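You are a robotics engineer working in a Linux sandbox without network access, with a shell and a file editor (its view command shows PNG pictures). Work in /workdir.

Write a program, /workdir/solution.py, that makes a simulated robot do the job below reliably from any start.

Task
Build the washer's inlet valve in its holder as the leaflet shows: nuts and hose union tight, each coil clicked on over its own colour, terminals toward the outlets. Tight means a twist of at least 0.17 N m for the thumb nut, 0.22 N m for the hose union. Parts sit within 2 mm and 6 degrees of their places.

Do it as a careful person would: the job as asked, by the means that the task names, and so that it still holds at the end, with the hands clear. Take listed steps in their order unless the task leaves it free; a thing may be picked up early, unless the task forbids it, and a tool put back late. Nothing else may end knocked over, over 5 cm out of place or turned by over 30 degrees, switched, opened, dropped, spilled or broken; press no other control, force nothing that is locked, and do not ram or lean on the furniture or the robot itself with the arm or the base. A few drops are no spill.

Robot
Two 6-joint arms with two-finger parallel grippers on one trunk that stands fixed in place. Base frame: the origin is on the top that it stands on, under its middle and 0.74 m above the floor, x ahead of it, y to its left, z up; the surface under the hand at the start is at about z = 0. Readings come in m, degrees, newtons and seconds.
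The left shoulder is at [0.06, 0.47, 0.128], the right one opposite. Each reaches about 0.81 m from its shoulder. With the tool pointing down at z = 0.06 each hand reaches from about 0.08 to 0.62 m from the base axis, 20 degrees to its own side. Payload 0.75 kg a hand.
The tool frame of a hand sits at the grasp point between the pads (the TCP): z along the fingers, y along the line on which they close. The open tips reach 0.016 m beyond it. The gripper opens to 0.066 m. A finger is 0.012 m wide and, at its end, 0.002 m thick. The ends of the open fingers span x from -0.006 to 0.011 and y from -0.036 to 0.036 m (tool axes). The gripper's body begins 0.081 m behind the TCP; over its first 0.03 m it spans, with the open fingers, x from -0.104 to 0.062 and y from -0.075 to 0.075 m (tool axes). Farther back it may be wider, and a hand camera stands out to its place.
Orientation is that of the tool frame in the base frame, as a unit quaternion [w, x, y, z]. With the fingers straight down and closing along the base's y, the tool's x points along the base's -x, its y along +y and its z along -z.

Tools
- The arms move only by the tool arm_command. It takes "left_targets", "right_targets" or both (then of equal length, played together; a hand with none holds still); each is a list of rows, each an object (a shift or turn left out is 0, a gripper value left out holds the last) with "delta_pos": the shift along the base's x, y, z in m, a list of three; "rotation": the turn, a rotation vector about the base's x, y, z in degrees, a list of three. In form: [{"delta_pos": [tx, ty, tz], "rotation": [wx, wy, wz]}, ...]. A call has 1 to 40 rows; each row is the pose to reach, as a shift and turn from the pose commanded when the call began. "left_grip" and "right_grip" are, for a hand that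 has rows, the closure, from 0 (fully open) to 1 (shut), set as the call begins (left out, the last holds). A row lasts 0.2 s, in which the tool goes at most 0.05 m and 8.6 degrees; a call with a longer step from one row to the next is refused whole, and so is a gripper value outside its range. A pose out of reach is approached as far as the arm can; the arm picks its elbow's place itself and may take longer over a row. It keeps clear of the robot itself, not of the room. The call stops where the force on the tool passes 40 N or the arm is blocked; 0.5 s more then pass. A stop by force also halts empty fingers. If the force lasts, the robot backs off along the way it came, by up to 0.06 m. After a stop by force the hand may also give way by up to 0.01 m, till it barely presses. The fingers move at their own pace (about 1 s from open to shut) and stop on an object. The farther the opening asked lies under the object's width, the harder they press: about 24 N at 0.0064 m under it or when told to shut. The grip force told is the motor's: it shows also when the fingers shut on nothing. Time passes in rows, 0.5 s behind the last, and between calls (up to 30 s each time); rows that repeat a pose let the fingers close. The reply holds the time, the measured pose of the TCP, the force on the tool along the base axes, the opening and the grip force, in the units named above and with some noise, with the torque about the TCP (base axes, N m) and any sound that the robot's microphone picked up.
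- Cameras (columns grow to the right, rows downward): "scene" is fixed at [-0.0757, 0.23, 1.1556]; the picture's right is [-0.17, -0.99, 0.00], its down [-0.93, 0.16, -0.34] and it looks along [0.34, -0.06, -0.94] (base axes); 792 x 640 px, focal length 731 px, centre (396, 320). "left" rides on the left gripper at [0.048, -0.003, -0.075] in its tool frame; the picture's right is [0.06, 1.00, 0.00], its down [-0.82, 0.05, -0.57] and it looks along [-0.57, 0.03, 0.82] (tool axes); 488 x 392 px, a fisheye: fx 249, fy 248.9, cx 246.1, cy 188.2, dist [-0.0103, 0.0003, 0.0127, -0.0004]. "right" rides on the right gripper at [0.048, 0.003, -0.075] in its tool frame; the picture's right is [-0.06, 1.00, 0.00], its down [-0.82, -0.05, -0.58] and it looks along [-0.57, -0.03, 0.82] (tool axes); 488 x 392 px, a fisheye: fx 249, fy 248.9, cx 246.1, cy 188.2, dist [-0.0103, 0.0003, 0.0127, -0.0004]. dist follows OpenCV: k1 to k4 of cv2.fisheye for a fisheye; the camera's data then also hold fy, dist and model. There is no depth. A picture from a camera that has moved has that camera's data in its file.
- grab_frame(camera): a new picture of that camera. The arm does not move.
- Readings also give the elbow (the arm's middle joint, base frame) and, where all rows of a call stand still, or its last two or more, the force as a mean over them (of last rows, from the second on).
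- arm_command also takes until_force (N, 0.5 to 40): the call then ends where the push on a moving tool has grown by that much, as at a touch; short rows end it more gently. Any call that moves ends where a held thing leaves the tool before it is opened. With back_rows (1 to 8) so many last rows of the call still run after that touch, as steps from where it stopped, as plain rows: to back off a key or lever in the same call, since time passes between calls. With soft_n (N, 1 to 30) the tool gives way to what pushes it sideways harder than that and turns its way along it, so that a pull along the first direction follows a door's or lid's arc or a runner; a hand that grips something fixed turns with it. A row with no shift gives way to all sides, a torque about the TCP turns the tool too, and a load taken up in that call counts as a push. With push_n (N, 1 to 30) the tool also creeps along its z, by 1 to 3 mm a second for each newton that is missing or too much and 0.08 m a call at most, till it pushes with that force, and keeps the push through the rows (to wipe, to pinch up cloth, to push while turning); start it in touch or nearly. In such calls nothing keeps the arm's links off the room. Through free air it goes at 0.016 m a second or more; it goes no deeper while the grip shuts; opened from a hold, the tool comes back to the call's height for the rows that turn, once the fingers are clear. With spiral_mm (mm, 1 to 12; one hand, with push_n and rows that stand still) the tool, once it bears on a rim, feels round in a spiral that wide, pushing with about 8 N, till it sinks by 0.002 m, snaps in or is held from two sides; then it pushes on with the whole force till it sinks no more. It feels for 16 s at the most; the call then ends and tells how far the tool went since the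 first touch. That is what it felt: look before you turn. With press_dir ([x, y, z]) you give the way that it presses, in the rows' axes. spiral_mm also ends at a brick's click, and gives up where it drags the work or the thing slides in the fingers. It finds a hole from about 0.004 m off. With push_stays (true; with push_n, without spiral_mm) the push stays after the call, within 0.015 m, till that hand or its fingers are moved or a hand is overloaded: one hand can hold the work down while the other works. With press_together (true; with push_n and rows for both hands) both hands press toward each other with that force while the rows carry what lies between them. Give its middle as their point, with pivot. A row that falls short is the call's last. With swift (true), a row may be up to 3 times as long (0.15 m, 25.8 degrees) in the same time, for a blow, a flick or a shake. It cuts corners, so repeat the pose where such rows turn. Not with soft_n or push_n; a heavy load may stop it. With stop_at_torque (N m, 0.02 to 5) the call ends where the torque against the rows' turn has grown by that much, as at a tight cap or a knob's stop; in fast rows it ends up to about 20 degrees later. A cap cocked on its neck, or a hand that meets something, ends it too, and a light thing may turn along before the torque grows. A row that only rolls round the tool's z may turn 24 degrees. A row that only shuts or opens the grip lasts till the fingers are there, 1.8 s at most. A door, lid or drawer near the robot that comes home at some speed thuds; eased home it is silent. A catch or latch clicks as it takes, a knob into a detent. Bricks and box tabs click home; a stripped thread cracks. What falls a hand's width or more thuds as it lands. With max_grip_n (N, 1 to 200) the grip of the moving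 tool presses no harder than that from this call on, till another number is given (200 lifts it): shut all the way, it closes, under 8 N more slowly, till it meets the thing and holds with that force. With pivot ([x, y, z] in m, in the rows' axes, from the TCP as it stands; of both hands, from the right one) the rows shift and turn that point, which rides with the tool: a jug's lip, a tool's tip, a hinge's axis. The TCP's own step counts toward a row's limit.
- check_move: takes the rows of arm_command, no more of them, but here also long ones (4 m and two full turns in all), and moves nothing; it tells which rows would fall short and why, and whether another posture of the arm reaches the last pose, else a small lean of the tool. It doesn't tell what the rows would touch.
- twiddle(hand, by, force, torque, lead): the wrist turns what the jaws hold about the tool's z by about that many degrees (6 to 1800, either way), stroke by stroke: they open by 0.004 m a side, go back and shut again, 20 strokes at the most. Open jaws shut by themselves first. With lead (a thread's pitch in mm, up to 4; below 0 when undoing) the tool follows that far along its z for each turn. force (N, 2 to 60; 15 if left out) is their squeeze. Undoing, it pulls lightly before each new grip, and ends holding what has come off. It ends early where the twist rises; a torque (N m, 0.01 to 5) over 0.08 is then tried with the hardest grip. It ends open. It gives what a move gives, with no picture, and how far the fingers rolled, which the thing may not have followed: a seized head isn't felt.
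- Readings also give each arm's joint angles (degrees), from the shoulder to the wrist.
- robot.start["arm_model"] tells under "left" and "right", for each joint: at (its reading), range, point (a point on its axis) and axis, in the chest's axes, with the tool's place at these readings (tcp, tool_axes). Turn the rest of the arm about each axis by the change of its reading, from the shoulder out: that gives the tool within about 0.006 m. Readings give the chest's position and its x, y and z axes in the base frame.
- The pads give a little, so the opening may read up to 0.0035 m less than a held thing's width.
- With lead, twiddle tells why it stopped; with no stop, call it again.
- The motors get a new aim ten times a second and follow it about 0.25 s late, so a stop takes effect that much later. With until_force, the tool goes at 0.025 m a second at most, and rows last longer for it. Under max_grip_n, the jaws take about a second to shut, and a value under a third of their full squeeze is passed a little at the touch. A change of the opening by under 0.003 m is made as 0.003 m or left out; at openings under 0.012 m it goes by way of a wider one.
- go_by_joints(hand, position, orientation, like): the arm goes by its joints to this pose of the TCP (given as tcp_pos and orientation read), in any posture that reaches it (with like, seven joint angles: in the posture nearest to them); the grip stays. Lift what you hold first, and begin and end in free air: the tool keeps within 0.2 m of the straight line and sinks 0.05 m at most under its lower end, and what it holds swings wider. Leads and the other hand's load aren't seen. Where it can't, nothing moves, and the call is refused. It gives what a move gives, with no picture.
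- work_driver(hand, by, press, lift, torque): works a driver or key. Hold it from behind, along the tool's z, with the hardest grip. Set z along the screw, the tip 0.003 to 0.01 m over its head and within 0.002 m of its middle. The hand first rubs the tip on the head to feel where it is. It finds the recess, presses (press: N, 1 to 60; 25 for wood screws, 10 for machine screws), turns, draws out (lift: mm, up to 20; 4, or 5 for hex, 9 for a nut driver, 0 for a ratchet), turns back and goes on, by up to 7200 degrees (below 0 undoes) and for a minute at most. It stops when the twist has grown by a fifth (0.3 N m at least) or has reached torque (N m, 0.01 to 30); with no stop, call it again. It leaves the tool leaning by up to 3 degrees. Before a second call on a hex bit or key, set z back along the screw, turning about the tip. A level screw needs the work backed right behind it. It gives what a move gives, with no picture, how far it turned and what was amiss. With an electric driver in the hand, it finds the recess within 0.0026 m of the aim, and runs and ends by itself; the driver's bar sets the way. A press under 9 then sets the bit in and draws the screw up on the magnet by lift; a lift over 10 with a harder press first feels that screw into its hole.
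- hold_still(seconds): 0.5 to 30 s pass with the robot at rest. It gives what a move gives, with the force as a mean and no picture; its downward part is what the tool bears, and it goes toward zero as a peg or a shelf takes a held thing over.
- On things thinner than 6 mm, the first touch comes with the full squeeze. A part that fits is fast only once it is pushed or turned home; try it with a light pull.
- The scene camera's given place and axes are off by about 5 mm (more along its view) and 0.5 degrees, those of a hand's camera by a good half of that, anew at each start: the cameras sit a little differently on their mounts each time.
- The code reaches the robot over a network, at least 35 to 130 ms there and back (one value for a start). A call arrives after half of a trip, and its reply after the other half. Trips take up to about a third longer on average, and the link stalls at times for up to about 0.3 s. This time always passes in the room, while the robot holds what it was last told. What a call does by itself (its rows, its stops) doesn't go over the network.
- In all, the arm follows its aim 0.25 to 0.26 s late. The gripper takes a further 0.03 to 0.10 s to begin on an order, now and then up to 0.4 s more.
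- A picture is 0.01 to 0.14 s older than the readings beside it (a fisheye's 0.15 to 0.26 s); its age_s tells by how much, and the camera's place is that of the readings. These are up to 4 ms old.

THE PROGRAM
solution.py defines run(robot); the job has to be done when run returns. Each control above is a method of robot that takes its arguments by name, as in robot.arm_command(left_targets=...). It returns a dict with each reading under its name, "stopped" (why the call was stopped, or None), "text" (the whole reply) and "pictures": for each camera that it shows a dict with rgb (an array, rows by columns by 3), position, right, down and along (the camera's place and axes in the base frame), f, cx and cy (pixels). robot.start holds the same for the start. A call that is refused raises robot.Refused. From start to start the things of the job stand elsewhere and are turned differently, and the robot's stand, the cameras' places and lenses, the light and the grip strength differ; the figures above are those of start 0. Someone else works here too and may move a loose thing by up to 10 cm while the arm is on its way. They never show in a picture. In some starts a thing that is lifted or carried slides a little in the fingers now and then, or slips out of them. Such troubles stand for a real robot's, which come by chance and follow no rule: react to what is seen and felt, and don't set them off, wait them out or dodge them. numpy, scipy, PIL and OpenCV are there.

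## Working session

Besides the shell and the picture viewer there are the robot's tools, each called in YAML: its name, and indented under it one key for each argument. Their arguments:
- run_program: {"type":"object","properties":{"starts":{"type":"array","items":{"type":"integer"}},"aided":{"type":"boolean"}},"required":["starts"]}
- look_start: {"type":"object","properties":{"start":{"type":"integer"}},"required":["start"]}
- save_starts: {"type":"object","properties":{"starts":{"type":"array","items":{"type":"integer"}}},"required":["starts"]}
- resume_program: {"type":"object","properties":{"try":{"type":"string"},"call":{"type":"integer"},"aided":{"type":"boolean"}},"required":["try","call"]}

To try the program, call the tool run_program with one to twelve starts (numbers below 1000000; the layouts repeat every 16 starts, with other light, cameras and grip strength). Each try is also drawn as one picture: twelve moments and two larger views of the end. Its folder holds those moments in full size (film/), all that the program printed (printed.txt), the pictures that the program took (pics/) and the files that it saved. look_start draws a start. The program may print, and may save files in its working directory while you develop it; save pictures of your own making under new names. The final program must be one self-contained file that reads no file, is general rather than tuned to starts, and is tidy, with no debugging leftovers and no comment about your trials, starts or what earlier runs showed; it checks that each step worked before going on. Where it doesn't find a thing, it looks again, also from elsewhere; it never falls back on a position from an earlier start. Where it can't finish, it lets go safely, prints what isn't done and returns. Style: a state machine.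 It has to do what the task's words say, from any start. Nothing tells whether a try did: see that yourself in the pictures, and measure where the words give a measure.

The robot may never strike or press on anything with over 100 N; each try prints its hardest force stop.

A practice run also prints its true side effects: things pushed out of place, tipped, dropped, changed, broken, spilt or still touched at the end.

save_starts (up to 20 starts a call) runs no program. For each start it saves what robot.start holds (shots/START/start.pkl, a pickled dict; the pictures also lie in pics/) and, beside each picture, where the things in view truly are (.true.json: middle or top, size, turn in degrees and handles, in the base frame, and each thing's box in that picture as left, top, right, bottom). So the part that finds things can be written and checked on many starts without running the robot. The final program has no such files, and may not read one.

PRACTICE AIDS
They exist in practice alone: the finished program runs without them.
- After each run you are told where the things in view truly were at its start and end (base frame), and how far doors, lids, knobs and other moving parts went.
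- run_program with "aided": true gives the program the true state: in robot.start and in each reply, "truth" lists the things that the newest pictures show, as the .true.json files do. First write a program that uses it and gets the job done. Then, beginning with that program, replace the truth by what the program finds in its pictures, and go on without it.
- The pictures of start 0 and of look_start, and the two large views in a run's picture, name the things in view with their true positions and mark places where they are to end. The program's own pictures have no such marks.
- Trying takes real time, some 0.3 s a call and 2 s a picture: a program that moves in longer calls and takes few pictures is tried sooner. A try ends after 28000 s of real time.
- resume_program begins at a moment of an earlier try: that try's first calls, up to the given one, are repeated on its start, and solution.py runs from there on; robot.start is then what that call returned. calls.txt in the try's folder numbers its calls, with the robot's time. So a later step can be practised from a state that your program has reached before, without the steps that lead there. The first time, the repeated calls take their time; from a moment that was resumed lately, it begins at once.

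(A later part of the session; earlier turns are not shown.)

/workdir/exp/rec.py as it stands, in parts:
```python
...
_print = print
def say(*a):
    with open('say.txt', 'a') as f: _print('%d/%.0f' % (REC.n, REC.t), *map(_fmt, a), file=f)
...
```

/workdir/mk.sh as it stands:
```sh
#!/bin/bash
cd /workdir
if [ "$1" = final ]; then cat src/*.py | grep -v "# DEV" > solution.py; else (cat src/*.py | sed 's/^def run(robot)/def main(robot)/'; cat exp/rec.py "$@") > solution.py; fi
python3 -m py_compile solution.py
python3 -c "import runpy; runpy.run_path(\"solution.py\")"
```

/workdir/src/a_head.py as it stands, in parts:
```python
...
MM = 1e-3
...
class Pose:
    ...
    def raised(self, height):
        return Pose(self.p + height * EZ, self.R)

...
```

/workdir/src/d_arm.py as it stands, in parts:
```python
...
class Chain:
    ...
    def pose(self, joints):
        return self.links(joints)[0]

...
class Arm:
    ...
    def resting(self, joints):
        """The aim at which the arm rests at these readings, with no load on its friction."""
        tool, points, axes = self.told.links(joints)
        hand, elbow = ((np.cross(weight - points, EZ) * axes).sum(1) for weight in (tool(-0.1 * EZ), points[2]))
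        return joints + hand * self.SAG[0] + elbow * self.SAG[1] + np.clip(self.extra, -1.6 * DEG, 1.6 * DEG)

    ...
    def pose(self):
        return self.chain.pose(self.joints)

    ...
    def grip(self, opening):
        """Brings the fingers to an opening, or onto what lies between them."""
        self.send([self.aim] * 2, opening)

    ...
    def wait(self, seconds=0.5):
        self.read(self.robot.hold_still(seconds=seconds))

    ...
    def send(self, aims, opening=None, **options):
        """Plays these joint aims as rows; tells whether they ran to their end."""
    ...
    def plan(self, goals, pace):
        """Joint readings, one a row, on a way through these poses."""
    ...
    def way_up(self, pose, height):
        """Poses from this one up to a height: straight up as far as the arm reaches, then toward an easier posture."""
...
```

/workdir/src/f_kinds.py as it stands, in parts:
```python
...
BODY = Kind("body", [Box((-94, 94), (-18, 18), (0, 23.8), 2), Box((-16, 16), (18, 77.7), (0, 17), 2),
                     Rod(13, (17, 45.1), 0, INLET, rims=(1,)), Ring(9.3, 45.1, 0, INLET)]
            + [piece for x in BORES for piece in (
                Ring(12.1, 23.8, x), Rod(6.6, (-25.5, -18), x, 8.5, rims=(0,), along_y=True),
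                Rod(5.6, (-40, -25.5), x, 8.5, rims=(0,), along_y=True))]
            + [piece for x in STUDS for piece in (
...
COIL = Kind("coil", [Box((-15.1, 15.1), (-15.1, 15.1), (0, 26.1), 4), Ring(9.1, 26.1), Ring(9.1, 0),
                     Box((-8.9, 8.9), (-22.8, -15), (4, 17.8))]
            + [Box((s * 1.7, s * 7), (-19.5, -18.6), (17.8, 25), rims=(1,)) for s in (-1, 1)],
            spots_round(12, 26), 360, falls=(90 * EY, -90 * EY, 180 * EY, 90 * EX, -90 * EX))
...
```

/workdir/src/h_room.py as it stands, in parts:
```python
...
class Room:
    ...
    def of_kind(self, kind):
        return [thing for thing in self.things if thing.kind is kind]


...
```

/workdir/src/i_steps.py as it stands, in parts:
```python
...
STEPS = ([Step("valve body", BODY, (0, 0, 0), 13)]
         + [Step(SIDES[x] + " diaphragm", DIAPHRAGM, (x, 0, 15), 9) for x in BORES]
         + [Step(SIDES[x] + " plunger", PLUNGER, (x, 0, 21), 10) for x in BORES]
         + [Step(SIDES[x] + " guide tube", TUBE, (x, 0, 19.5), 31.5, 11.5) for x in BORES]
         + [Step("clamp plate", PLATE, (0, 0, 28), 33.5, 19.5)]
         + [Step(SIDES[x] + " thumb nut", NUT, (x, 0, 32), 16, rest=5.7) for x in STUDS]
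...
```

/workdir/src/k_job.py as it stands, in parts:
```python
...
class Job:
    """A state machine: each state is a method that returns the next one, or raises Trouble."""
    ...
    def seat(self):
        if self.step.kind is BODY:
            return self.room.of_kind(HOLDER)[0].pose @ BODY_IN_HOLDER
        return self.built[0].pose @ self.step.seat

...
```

```bash
cd /workdir && cat exp/slip.py; for s in 68 70 71 72 73 74 75; do echo "== $s"; grep -E "hover|down" runs/043_start$s/say.txt | awk '{print $2}' | sort | uniq -c | tr '\n' ' '; grep -E "SLID|SWING|PAST|forgot" runs/043_start$s/say.txt | cut -c1-120; done; for s in 68 70 71 72 73 74 75; do echo "== $s"; grep -E "tighten|stroke True" runs/043_start$s/say.txt | awk '{printf "%s:%s:%s ", substr($2,1,1),$3,$4}'; echo; grep -m1 -A0 gripped runs/043_start$s/say.txt | awk '{print $5}'; done
```

```text
# dev: let things slip at a random moment of each first carry, and let the job recover
_rng=None; _carry=Job.carry; _choose=Job.choose; _give_up=Job.give_up
def true_of(job,p,r=.03):
    T=[t for t in job.arm.reply.get('truth',[]) if np.hypot(*(np.array(t['centre'][:2])-p[:2]))<r]
    return [(t['name'],t['centre'],t['yaw'],t.get('tilt')) for t in T]
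def carry(s):
    global _rng
    if _rng is None: _rng=np.random.default_rng(SEED+int(abs(s.arms[0].told.tool.p[0])*1e6))
    done=s.__dict__.setdefault('slipped',[])
    if s.step.name in done or isinstance(s.grip,Pinch) or (ONLY and s.step.kind.name not in ONLY) or (s.route.relay and _rng.random()<.5): return _carry(s)
    done.append(s.step.name); a=s.arm; r=s.route
    goal=(r.goal@r.hold).raised(10*MM) if r.relay else (s.seat()@s.turned).raised(s.step.entry+10*MM)@s.held.inverse
    h=s.skyline+28*MM+s.hang
    path=a.plan(a.way_up(a.pose,h)+a.way_up(goal,h)[::-1]+[goal],.035)
    u=_rng.random(); k=int(len(path)*(_rng.uniform(0,.35) if u<EARLY else _rng.uniform(.35,1) if u<.9 else 1)); k=min(max(k,1),len(path))
    aims=[a.resting(j) for j in path]
    a.send(aims[:k]); more=aims[k:k+3] or [aims[-1]]*3
    a.send(more,s.grip.width+8*MM); a.wait(1.0)
    say('SLIP',s.step.name,k,len(path),a.pose.p*1000); _print(REC.n,'SLIP',s.step.name,k,len(path))
    s.troubles+=1
    return s.recover
carry.__name__='carry'; Job.carry=carry
def choose(s):
    if s.thing is None or s.troubles:
        for t in s.room.of_kind(s.todo[0].kind) if s.todo else []:
            if t not in s.built and s.troubles: say('KNOWN',t,t.pose.tilt/DEG,true_of(s,t.middle))
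    return _choose(s)
choose.__name__='choose'; Job.choose=choose
def give_up(s):
    _print(REC.n,'GAVE UP',s.todo[0].name); say('GAVE UP')
    if s.todo[0].kind is BODY: return _give_up(s)
    _give_up(s); k=s.todo[0].kind
    skip={DIAPHRAGM:(DIAPHRAGM,PLUNGER),STRAINER:(STRAINER,SEAL),TUBE:(TUBE,COIL),PLATE:(PLATE,NUT,COIL)}.get(k,(k,))
    s.todo=[t for t in s.todo if t.kind not in skip]; s.thing=s.held=None; s.troubles=s.misses=s.tamps=0; s.surveys=1
    return s.choose
give_up.__name__='give_up'; Job.give_up=give_up
SEED=0; ONLY=(); EARLY=.6; Job.PATIENCE=8
== 68
     33 down      28 hover 1182/2094 SLID
== 70
     28 down      24 hover 981/1656 SWING [72.0, 49.0, 26.0, -0.0, 106.0, 92.0] [64.0, 15.0, 84.0, -0.0, 82.0, 61.0]
== 71
     36 down      30 hover == 72
     29 down      24 hover 791/1423 SLID
== 73
     29 down      24 hover 1079/1912 SWING [48.0, 3.0, 100.0, -0.0, 79.0, 67.0] [65.0, 51.0, 23.0, -1.0, 108.0, 64.0]
== 74
     34 down      26 hover 860/1558 forgot seal [ 170.6 -267.6   21.9] y0.0 s0.31
894/1657 PAST MAST [ 0.02  0.    0.    0.01  0.02  0.01  0.   -0.01 -0.01  0.01  0.03  0.03]
1223/2228 SWING [61.0, 51.0, 24.0, -1.0, 106.0, 37.0] [72.0, 12.0, 89.0, 0.0, 79.0, 76.0]
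1227/2240 SLID
1285/2332 SWING [59.0, 48.0, 29.0, -0.0, 103.0, 65.0] [70.0, 4.0, 99.0, -0.0, 76.0, 75.0]
== 75
     26 down      25 hover 215/416 forgot plunger [  22.2 -193.6    5.1] y99.1 s0.50
215/416 forgot plunger [  15.9 -153.9    5.1] y99.1 s0.49
215/416 forgot plunger [  28.5 -233.1    5.1] y99.1 s0.54
266/533 PAST MAST [ 0.08  0.07  0.06  0.03  0.02  0.03  0.03  0.03  0.01 -0.01  0.02  0.03]
276/557 PAST MAST [ 0.04  0.03  0.02  0.   -0.01 -0.    0.01  0.03  0.05  0.06  0.08  0.09]
361/700 PAST MAST [ 0.05  0.05  0.04  0.04  0.03  0.02  0.01 -0.   -0.01  0.    0.01  0.01]
370/714 PAST MAST [ 0.02 -0.   -0.02 -0.03 -0.03 -0.02 -0.    0.01  0.03  0.05  0.07  0.09]
408/766 PAST MAST [ 0.09  0.06  0.03  0.01  0.01  0.02  0.01  0.   -0.01 -0.    0.03  0.06]
423/792 PAST MAST [ 0.06  0.04  0.01 -0.   -0.    0.01  0.02  0.03  0.04  0.05  0.06  0.07]
440/814 PAST MAST [ 0.03  0.01  0.   -0.   -0.    0.    0.01  0.02  0.04  0.06  0.08  0.1 ]
== 68
s:True:-272.80 t:1:8.10 t:2:0.62 s:True:253.10 t:1:16.02 t:2:7.90 s:True:-156.68 t:1:-5.69 t:2:0.59 
33.00
== 70
s:True:-256.72 t:1:3.20 t:2:19.50 t:3:13.91 t:4:6.00 s:True:15.60 t:1:-6.50 t:2:16.30 t:3:9.29 s:True:-172.20 t:1:1.10 t:2:-2.46 
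33.00
== 71
s:True:-253.18 t:1:26.11 t:2:21.10 t:3:13.29 t:4:7.33 s:True:-247.61 t:1:6.29 t:2:1.53 s:True:-294.91 t:1:-1.40 t:2:2.71 
33.00
== 72
s:True:-292.69 t:1:-2.49 t:2:19.50 t:3:15.59 t:4:8.51 s:True:303.21 t:1:8.02 t:2:2.92 s:True:-143.41 t:1:13.01 t:2:7.50 
33.40
== 73
s:True:-254.81 t:1:17.90 t:2:11.13 t:3:6.21 s:True:253.68 t:0:33.16 t:1:3.90 t:2:28.80 t:3:20.78 t:4:13.12 s:True:-124.91 t:1:5.01 t:2:3.00 
26.50
== 74
s:True:-253.72 t:1:16.89 t:2:9.21 s:True:253.72 t:1:17.52 t:2:10.88 t:3:4.01 s:True:-145.20 t:1:-5.09 t:2:1.01 
30.30
== 75
s:True:-257.80 t:1:-3.39 t:2:14.41 t:3:7.20 s:True:265.80 t:1:13.59 t:2:6.62 s:True:124.11 t:1:2.81 t:2:2.30 
33.30
```

```bash
cd /workdir && cat > exp/slip2.py <<'E'
# dev: every chosen part is dropped once during its first carry; it counts as recovered once the hand finds it standing again
_rng=None; _carry=Job.carry; _take=Job.take; _give_up=Job.give_up; _begin=Job.begin
def true_of(job,p,r=.03):
    T=[t for t in job.arm.reply.get('truth',[]) if np.hypot(*(np.array(t['centre'][:2])-p[:2]))<r]
    return [(t['name'],t['centre'],t['yaw'],t.get('tilt')) for t in T]
def begin(s):
    s.todo=[t for t in STEPS if t.name in NAMES]; s.slipped=['valve body']; return _begin(s)
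begin.__name__='begin'; Job.begin=begin
def carry(s):
    global _rng
    if _rng is None: _rng=np.random.default_rng(SEED+int(abs(s.built[0].pose.p[0] if s.built else s.thing.pose.p[0])*1e7))
    if s.step.name in s.slipped or isinstance(s.grip,Pinch): return _carry(s)
    s.slipped.append(s.step.name); a=s.arm; r=s.route
    goal=(r.goal@r.hold).raised(10*MM) if r.relay else (s.seat()@s.turned).raised(s.step.entry+10*MM)@s.held.inverse
    h=max(s.skyline,.073)+28*MM+s.hang
    path=a.plan(a.way_up(a.pose,h)+a.way_up(goal,h)[::-1]+[goal],.035)
    u=_rng.random(); k=int(len(path)*(_rng.uniform(.1,.4) if u<.65 else _rng.uniform(.4,.8))); k=min(max(k,1),len(path))
    aims=[a.resting(j) for j in path]
    a.send(aims[:k]); more=aims[k:k+3] or [aims[-1]]*3
    a.send(more,s.grip.width+8*MM); a.wait(1.0)
    say('SLIP',s.step.name,k,len(path),a.pose.p*1000); s.t_slip=REC.t
    s.troubles+=1
    return s.recover
carry.__name__='carry'; Job.carry=carry
def next_step(s):
    loose=[t for t in s.room.of_kind(s.todo[0].kind) if t not in s.built]
    t=s.thing or s.__dict__.get('last')
    if t in s.room.things: s.built.append(t)
    elif s.todo[0].kind is COIL: s.todo=s.todo[:1]
    s.todo.pop(0); s.thing=s.held=None; s.troubles=s.misses=s.tamps=0; s.room.mishaps=[]; s.surveys=1
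    return s.choose
def take(s):
    if s.step.kind is not BODY and s.step.name in s.slipped and not isinstance(s.grip,Pinch):
        say('RECOVERED',s.thing,true_of(s,s.thing.middle)); _print(REC.n,'RECOVERED',s.step.name,'troubles',s.troubles,'%.0f s'%(REC.t-s.t_slip))
        return next_step(s)
    return _take(s)
take.__name__='take'; Job.take=take
def give_up(s):
    _print(REC.n,'GAVE UP',s.todo[0].name); say('GAVE UP')
    if s.todo[0].kind is BODY: return _give_up(s)
    _give_up(s); return next_step(s)
give_up.__name__='give_up'; Job.give_up=give_up
def tell(*a): say('!!',*a)
SEED=0; Job.PATIENCE=6
NAMES=('valve body','left diaphragm','left guide tube','left thumb nut','right thumb nut','strainer','hose union','middle coil','left coil','right coil')
E
./mk.sh exp/slip2.py
```

```text
(no output)
```

run_program:
  starts: [76,77,78,79,80,81]
  aided: true

```text
start 76: the program ran to its end; ended at 1909 s after 830 calls; force stops 0; side effects: none; picture: runs/044_start76/film.png
truly, at the start (base frame, m): valve body middle [0.429, 0.364, 0.024], turned -98.0 degrees; diaphragm middle [0.182, 0.223, 0.008], turned -83.0 degrees; plunger middle [0.176, -0.117, 0.02], turned -61.0 degrees; guide tube middle [0.448, 0.195, 0.021], turned -65.0 degrees; diaphragm middle [0.255, 0.31, 0.008], turned -110.0 degrees; plunger middle [0.195, -0.151, 0.02], turned -61.0 degrees; guide tube middle [0.202, 0.277, 0.021], turned -117.0 degrees; diaphragm middle [0.273, 0.419, 0.008], turned -59.0 degrees; plunger middle [0.215, -0.186, 0.02], turned -61.0 degrees; guide tube middle [0.324, 0.428, 0.021], turned -90.0 degrees; clamp plate middle [0.5, -0.083, 0.016], turned -80.0 degrees; inlet strainer middle [0.202, 0.361, 0.014], turned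 -119.0 degrees; seal ring middle [0.238, -0.227, 0.025], turned -61.0 degrees; red coil middle [0.389, -0.274, 0.013], turned -72.0 degrees; yellow coil middle [0.308, -0.124, 0.013], turned -86.0 degrees; green coil middle [0.332, -0.216, 0.013], turned -103.0 degrees
truly, at the end (base frame, m): valve body middle [0.31, 0.079, 0.036], turned -90.0 degrees; diaphragm middle [0.29, 0.12, 0.035], turned -83.0 degrees; plunger middle [0.176, -0.117, 0.02], turned -61.0 degrees; guide tube middle [0.322, 0.315, 0.012], turned 177.0 degrees; diaphragm middle [0.255, 0.31, 0.008], turned -110.0 degrees; plunger middle [0.195, -0.151, 0.02], turned -61.0 degrees; guide tube middle [0.202, 0.277, 0.021], turned -117.0 degrees; diaphragm middle [0.273, 0.419, 0.008], turned -59.0 degrees; plunger middle [0.215, -0.186, 0.02], turned -61.0 degrees; guide tube middle [0.324, 0.428, 0.021], turned -90.0 degrees; clamp plate middle [0.5, -0.083, 0.016], turned -80.0 degrees; inlet strainer middle [0.133, 0.128, 0.014], turned 101.0 degrees; seal ring middle [0.238, -0.227, 0.025], turned -61.0 degrees; red coil middle [0.306, -0.119, 0.013], turned -82.0 degrees; yellow coil middle [0.425, 0.443, 0.013], turned 131.0 degrees; green coil middle [0.381, -0.257, 0.013], turned -13.0 degrees
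262 RECOVERED left guide tube troubles 2 125 s
331 RECOVERED left thumb nut troubles 2 113 s
397 RECOVERED right thumb nut troubles 2 38 s
464 RECOVERED strainer troubles 2 137 s
531 RECOVERED hose union troubles 2 148 s
700 RECOVERED middle coil troubles 5 404 s
730 RECOVERED left coil troubles 1 64 s
829 RECOVERED right coil troubles 3 236 s

start 77: the program ran to its end; ended at 2756 s after 1205 calls; force stops 0; side effects: none; picture: runs/044_start77/film.png
truly, at the start (base frame, m): valve body middle [0.423, 0.367, 0.024], turned -87.0 degrees; diaphragm middle [0.137, 0.167, 0.008], turned -81.0 degrees; plunger middle [0.171, -0.084, 0.02], turned -110.0 degrees; guide tube middle [0.314, 0.251, 0.021], turned -114.0 degrees; diaphragm middle [0.155, 0.319, 0.008], turned -65.0 degrees; plunger middle [0.157, -0.122, 0.02], turned -110.0 degrees; guide tube middle [0.312, 0.313, 0.021], turned -90.0 degrees; diaphragm middle [0.211, 0.293, 0.008], turned -90.0 degrees; plunger middle [0.143, -0.16, 0.02], turned -110.0 degrees; guide tube middle [0.314, 0.387, 0.021], turned -102.0 degrees; clamp plate middle [0.526, -0.177, 0.016], turned -87.0 degrees; inlet strainer middle [0.167, 0.379, 0.014], turned -99.0 degrees; seal ring middle [0.127, -0.204, 0.025], turned -110.0 degrees; red coil middle [0.342, -0.288, 0.013], turned -94.0 degrees; yellow coil middle [0.326, -0.088, 0.013], turned -113.0 degrees; green coil middle [0.295, -0.16, 0.013], turned -125.0 degrees
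truly, at the end (base frame, m): valve body middle [0.309, 0.079, 0.036], turned -90.0 degrees; diaphragm middle [0.431, 0.403, 0.008], turned -76.0 degrees; plunger middle [0.171, -0.084, 0.02], turned -110.0 degrees; guide tube middle [0.057, 0.147, 0.021], turned -20.0 degrees; diaphragm middle [0.155, 0.319, 0.008], turned -65.0 degrees; plunger middle [0.157, -0.122, 0.02], turned -110.0 degrees; guide tube middle [0.312, 0.313, 0.021], turned -90.0 degrees; diaphragm middle [0.211, 0.293, 0.008], turned -90.0 degrees; plunger middle [0.143, -0.16, 0.02], turned -110.0 degrees; guide tube middle [0.314, 0.387, 0.021], turned -102.0 degrees; clamp plate middle [0.526, -0.177, 0.016], turned -87.0 degrees; inlet strainer middle [0.183, 0.408, 0.012], turned 166.0 degrees; seal ring middle [0.127, -0.204, 0.025], turned -110.0 degrees; red coil middle [0.412, -0.302, 0.013], turned -20.0 degrees; yellow coil middle [0.373, -0.193, 0.013], turned -49.0 degrees; green coil middle [0.294, -0.228, 0.013], turned 1.0 degrees
231 RECOVERED left diaphragm troubles 3 167 s
289 RECOVERED left guide tube troubles 2 114 s
321 RECOVERED left thumb nut troubles 1 41 s
353 RECOVERED right thumb nut troubles 1 39 s
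549 GAVE UP strainer
728 RECOVERED hose union troubles 5 376 s
902 RECOVERED middle coil troubles 6 392 s
1001 RECOVERED left coil troubles 3 235 s
1204 RECOVERED right coil troubles 6 461 s

start 78: the program ran to its end; ended at 2519 s after 1143 calls; force stops 0; side effects: iv strainer on the floor; picture: runs/044_start78/film.png
truly, at the start (base frame, m): valve body middle [0.335, 0.385, 0.024], turned -89.0 degrees; diaphragm middle [0.115, 0.249, 0.008], turned -116.0 degrees; plunger middle [0.109, -0.09, 0.02], turned -92.0 degrees; guide tube middle [0.292, 0.236, 0.021], turned -81.0 degrees; diaphragm middle [0.087, 0.187, 0.008], turned -116.0 degrees; plunger middle [0.108, -0.13, 0.02], turned -92.0 degrees; guide tube middle [0.21, 0.297, 0.021], turned -75.0 degrees; diaphragm middle [0.142, 0.34, 0.008], turned -81.0 degrees; plunger middle [0.106, -0.17, 0.02], turned -92.0 degrees; guide tube middle [0.206, 0.394, 0.021], turned -70.0 degrees; clamp plate middle [0.471, -0.141, 0.016], turned -79.0 degrees; inlet strainer middle [0.029, 0.321, 0.014], turned -121.0 degrees; seal ring middle [0.105, -0.217, 0.025], turned -92.0 degrees; red coil middle [0.245, -0.277, 0.013], turned -69.0 degrees; yellow coil middle [0.209, -0.086, 0.013], turned -63.0 degrees; green coil middle [0.18, -0.161, 0.013], turned -109.0 degrees
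truly, at the end (base frame, m): valve body middle [0.209, 0.08, 0.036], turned -90.0 degrees; diaphragm middle [0.115, 0.249, 0.008], turned -116.0 degrees; plunger middle [0.109, -0.09, 0.02], turned -92.0 degrees; guide tube middle [0.37, 0.217, 0.021], turned -85.0 degrees; diaphragm middle [0.086, 0.19, 0.008], turned -116.0 degrees; plunger middle [0.108, -0.13, 0.02], turned -92.0 degrees; guide tube middle [0.273, 0.444, 0.012], turned 128.0 degrees; diaphragm middle [0.142, 0.34, 0.008], turned -81.0 degrees; plunger middle [0.106, -0.17, 0.02], turned -92.0 degrees; guide tube middle [0.206, 0.394, 0.021], turned -70.0 degrees; clamp plate middle [0.471, -0.141, 0.016], turned -79.0 degrees; seal ring middle [0.105, -0.217, 0.025], turned -92.0 degrees; red coil middle [0.276, -0.223, 0.013], turned -74.0 degrees; yellow coil middle [0.199, 0.055, 0.049], turned -85.0 degrees; green coil middle [0.406, -0.302, 0.013], turned -65.0 degrees; thumb nut middle [0.343, -0.074, 0.008], turned -83.0 degrees
182 RECOVERED left diaphragm troubles 1 48 s
265 GAVE UP left guide tube
300 RECOVERED left thumb nut troubles 1 50 s
432 RECOVERED right thumb nut troubles 4 39 s
686 GAVE UP strainer
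857 RECOVERED hose union troubles 5 373 s
888 RECOVERED middle coil troubles 1 66 s
923 RECOVERED left coil troubles 1 63 s
solution.py:1844: RuntimeWarning: invalid value encountered in arccos
  say("==", step.name, self.route.arm.side, self.route.cost, "relay" * self.route.relay, "r", self.route.arm.radius(self.route.start.p), self.route.arm.radius(self.route.goal.p), "lean", np.arccos(-(self.route.start @ self.route.hold).R[2, 2]) / DEG, np.arccos(-(self.route.goal @ self.route.hold).R[2, 2]) / DEG, "tilt", self.route.start.tilt / DEG, self.route.goal.tilt / DEG)  # DEV
1139 GAVE UP right coil

start 79: the program ran to its end; ended at 1452 s after 655 calls; force stops 0; side effects: none; picture: runs/044_start79/film.png
truly, at the start (base frame, m): valve body middle [0.433, 0.327, 0.024], turned -89.0 degrees; diaphragm middle [0.175, 0.241, 0.008], turned -53.0 degrees; plunger middle [0.135, -0.035, 0.02], turned -86.0 degrees; guide tube middle [0.319, 0.254, 0.021], turned -87.0 degrees; diaphragm middle [0.15, 0.315, 0.008], turned -74.0 degrees; plunger middle [0.138, -0.074, 0.02], turned -86.0 degrees; guide tube middle [0.31, 0.335, 0.021], turned -80.0 degrees; diaphragm middle [0.221, 0.246, 0.008], turned -92.0 degrees; plunger middle [0.14, -0.114, 0.02], turned -86.0 degrees; guide tube middle [0.206, 0.386, 0.021], turned -104.0 degrees; clamp plate middle [0.529, -0.061, 0.016], turned -66.0 degrees; inlet strainer middle [0.311, 0.438, 0.014], turned -115.0 degrees; seal ring middle [0.143, -0.161, 0.025], turned -86.0 degrees; red coil middle [0.222, -0.204, 0.013], turned -120.0 degrees; yellow coil middle [0.269, -0.146, 0.013], turned -75.0 degrees; green coil middle [0.309, -0.081, 0.013], turned -66.0 degrees
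truly, at the end (base frame, m): valve body middle [0.31, 0.08, 0.036], turned -90.0 degrees; diaphragm middle [0.175, 0.241, 0.008], turned -53.0 degrees; plunger middle [0.135, -0.035, 0.02], turned -86.0 degrees; guide tube middle [0.319, 0.252, 0.021], turned -89.0 degrees; diaphragm middle [0.15, 0.315, 0.008], turned -74.0 degrees; plunger middle [0.138, -0.074, 0.02], turned -86.0 degrees; guide tube middle [0.31, 0.335, 0.021], turned -80.0 degrees; diaphragm middle [0.412, 0.357, 0.008], turned -137.0 degrees; plunger middle [0.14, -0.114, 0.02], turned -86.0 degrees; guide tube middle [0.206, 0.386, 0.021], turned -104.0 degrees; clamp plate middle [0.529, -0.061, 0.016], turned -66.0 degrees; inlet strainer middle [0.398, 0.48, 0.014], turned -135.0 degrees; seal ring middle [0.143, -0.161, 0.025], turned -86.0 degrees; red coil middle [0.271, -0.086, 0.02], turned 17.0 degrees; yellow coil middle [0.281, -0.124, 0.013], turned -110.0 degrees; green coil middle [0.31, -0.082, 0.013], turned -66.0 degrees
226 RECOVERED left diaphragm troubles 3 112 s
255 RECOVERED left guide tube troubles 1 46 s
292 RECOVERED left thumb nut troubles 1 40 s
391 RECOVERED right thumb nut troubles 3 167 s
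421 RECOVERED strainer troubles 1 44 s
454 RECOVERED hose union troubles 1 70 s
484 RECOVERED middle coil troubles 1 64 s
654 GAVE UP left coil

start 80: the program ran to its end; ended at 2194 s after 952 calls; force stops 0; side effects: none; picture: runs/044_start80/film.png
truly, at the start (base frame, m): valve body middle [0.435, 0.371, 0.024], turned -92.0 degrees; diaphragm middle [0.177, 0.224, 0.008], turned -85.0 degrees; plunger middle [0.188, -0.09, 0.02], turned -123.0 degrees; guide tube middle [0.41, 0.188, 0.021], turned -79.0 degrees; diaphragm middle [0.328, 0.362, 0.008], turned -112.0 degrees; plunger middle [0.166, -0.124, 0.02], turned -123.0 degrees; guide tube middle [0.328, 0.275, 0.021], turned -99.0 degrees; diaphragm middle [0.228, 0.392, 0.008], turned -93.0 degrees; plunger middle [0.144, -0.157, 0.02], turned -123.0 degrees; guide tube middle [0.329, 0.426, 0.021], turned -105.0 degrees; clamp plate middle [0.493, -0.064, 0.016], turned -100.0 degrees; inlet strainer middle [0.19, 0.314, 0.014], turned -122.0 degrees; seal ring middle [0.118, -0.196, 0.025], turned -123.0 degrees; red coil middle [0.263, -0.257, 0.013], turned -93.0 degrees; yellow coil middle [0.327, -0.078, 0.013], turned -94.0 degrees; green coil middle [0.348, -0.135, 0.013], turned -60.0 degrees
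truly, at the end (base frame, m): valve body middle [0.309, 0.079, 0.036], turned -90.0 degrees; diaphragm middle [0.203, 0.204, 0.008], turned -70.0 degrees; plunger middle [0.188, -0.09, 0.02], turned -123.0 degrees; guide tube middle [0.422, 0.461, 0.021], turned -73.0 degrees; diaphragm middle [0.328, 0.362, 0.008], turned -112.0 degrees; plunger middle [0.166, -0.124, 0.02], turned -123.0 degrees; guide tube middle [0.317, 0.288, 0.021], turned -90.0 degrees; diaphragm middle [0.228, 0.392, 0.008], turned -93.0 degrees; plunger middle [0.144, -0.157, 0.02], turned -123.0 degrees; guide tube middle [0.329, 0.426, 0.021], turned -105.0 degrees; clamp plate middle [0.493, -0.064, 0.016], turned -100.0 degrees; inlet strainer middle [0.21, 0.33, 0.012], turned 154.0 degrees; seal ring middle [0.118, -0.196, 0.025], turned -123.0 degrees; red coil middle [0.264, -0.137, 0.013], turned -87.0 degrees; yellow coil middle [0.321, -0.142, 0.013], turned -77.0 degrees; green coil middle [0.429, -0.352, 0.013], turned 63.0 degrees
202 RECOVERED left diaphragm troubles 2 44 s
277 RECOVERED left guide tube troubles 3 152 s
344 RECOVERED left thumb nut troubles 2 120 s
405 RECOVERED right thumb nut troubles 2 64 s
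672 GAVE UP strainer
701 RECOVERED hose union troubles 1 64 s
730 RECOVERED middle coil troubles 1 62 s
759 RECOVERED left coil troubles 1 62 s
951 RECOVERED right coil troubles 6 307 s

start 81: the program ran to its end; ended at 1791 s after 795 calls; force stops 0; side effects: none; picture: runs/044_start81/film.png
truly, at the start (base frame, m): valve body middle [0.459, 0.303, 0.024], turned -87.0 degrees; diaphragm middle [0.278, 0.252, 0.008], turned -128.0 degrees; plunger middle [0.124, -0.069, 0.02], turned -84.0 degrees; guide tube middle [0.363, 0.253, 0.021], turned -96.0 degrees; diaphragm middle [0.207, 0.215, 0.008], turned -105.0 degrees; plunger middle [0.128, -0.109, 0.02], turned -84.0 degrees; guide tube middle [0.352, 0.307, 0.021], turned -86.0 degrees; diaphragm middle [0.146, 0.367, 0.008], turned -70.0 degrees; plunger middle [0.133, -0.148, 0.02], turned -84.0 degrees; guide tube middle [0.338, 0.386, 0.021], turned -91.0 degrees; clamp plate middle [0.491, -0.103, 0.016], turned -88.0 degrees; inlet strainer middle [0.215, 0.439, 0.014], turned -122.0 degrees; seal ring middle [0.138, -0.195, 0.025], turned -84.0 degrees; red coil middle [0.277, -0.262, 0.013], turned -107.0 degrees; yellow coil middle [0.284, -0.09, 0.013], turned -109.0 degrees; green coil middle [0.233, -0.17, 0.013], turned -69.0 degrees
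truly, at the end (base frame, m): valve body middle [0.31, 0.08, 0.036], turned -90.0 degrees; diaphragm middle [0.278, 0.252, 0.008], turned -128.0 degrees; plunger middle [0.123, -0.069, 0.02], turned -83.0 degrees; guide tube middle [0.293, 0.309, 0.012], turned -136.0 degrees; diaphragm middle [0.428, 0.428, 0.008], turned 138.0 degrees; plunger middle [0.128, -0.109, 0.02], turned -83.0 degrees; guide tube middle [0.352, 0.307, 0.021], turned -86.0 degrees; diaphragm middle [0.146, 0.367, 0.008], turned -70.0 degrees; plunger middle [0.132, -0.148, 0.02], turned -83.0 degrees; guide tube middle [0.338, 0.386, 0.021], turned -91.0 degrees; clamp plate middle [0.491, -0.103, 0.016], turned -88.0 degrees; inlet strainer middle [0.129, 0.128, 0.014], turned 149.0 degrees; seal ring middle [0.138, -0.195, 0.025], turned -83.0 degrees; red coil middle [0.381, -0.261, 0.013], turned 168.0 degrees; yellow coil middle [0.281, -0.116, 0.013], turned -120.0 degrees; green coil middle [0.059, 0.17, 0.013], turned 136.0 degrees
337 RECOVERED left diaphragm troubles 6 370 s
372 RECOVERED left guide tube troubles 1 54 s
404 RECOVERED left thumb nut troubles 1 49 s
496 RECOVERED right thumb nut troubles 3 173 s
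572 RECOVERED strainer troubles 2 154 s
602 RECOVERED hose union troubles 1 63 s
633 RECOVERED middle coil troubles 1 64 s
734 RECOVERED left coil troubles 3 230 s
794 RECOVERED right coil troubles 2 146 s
```

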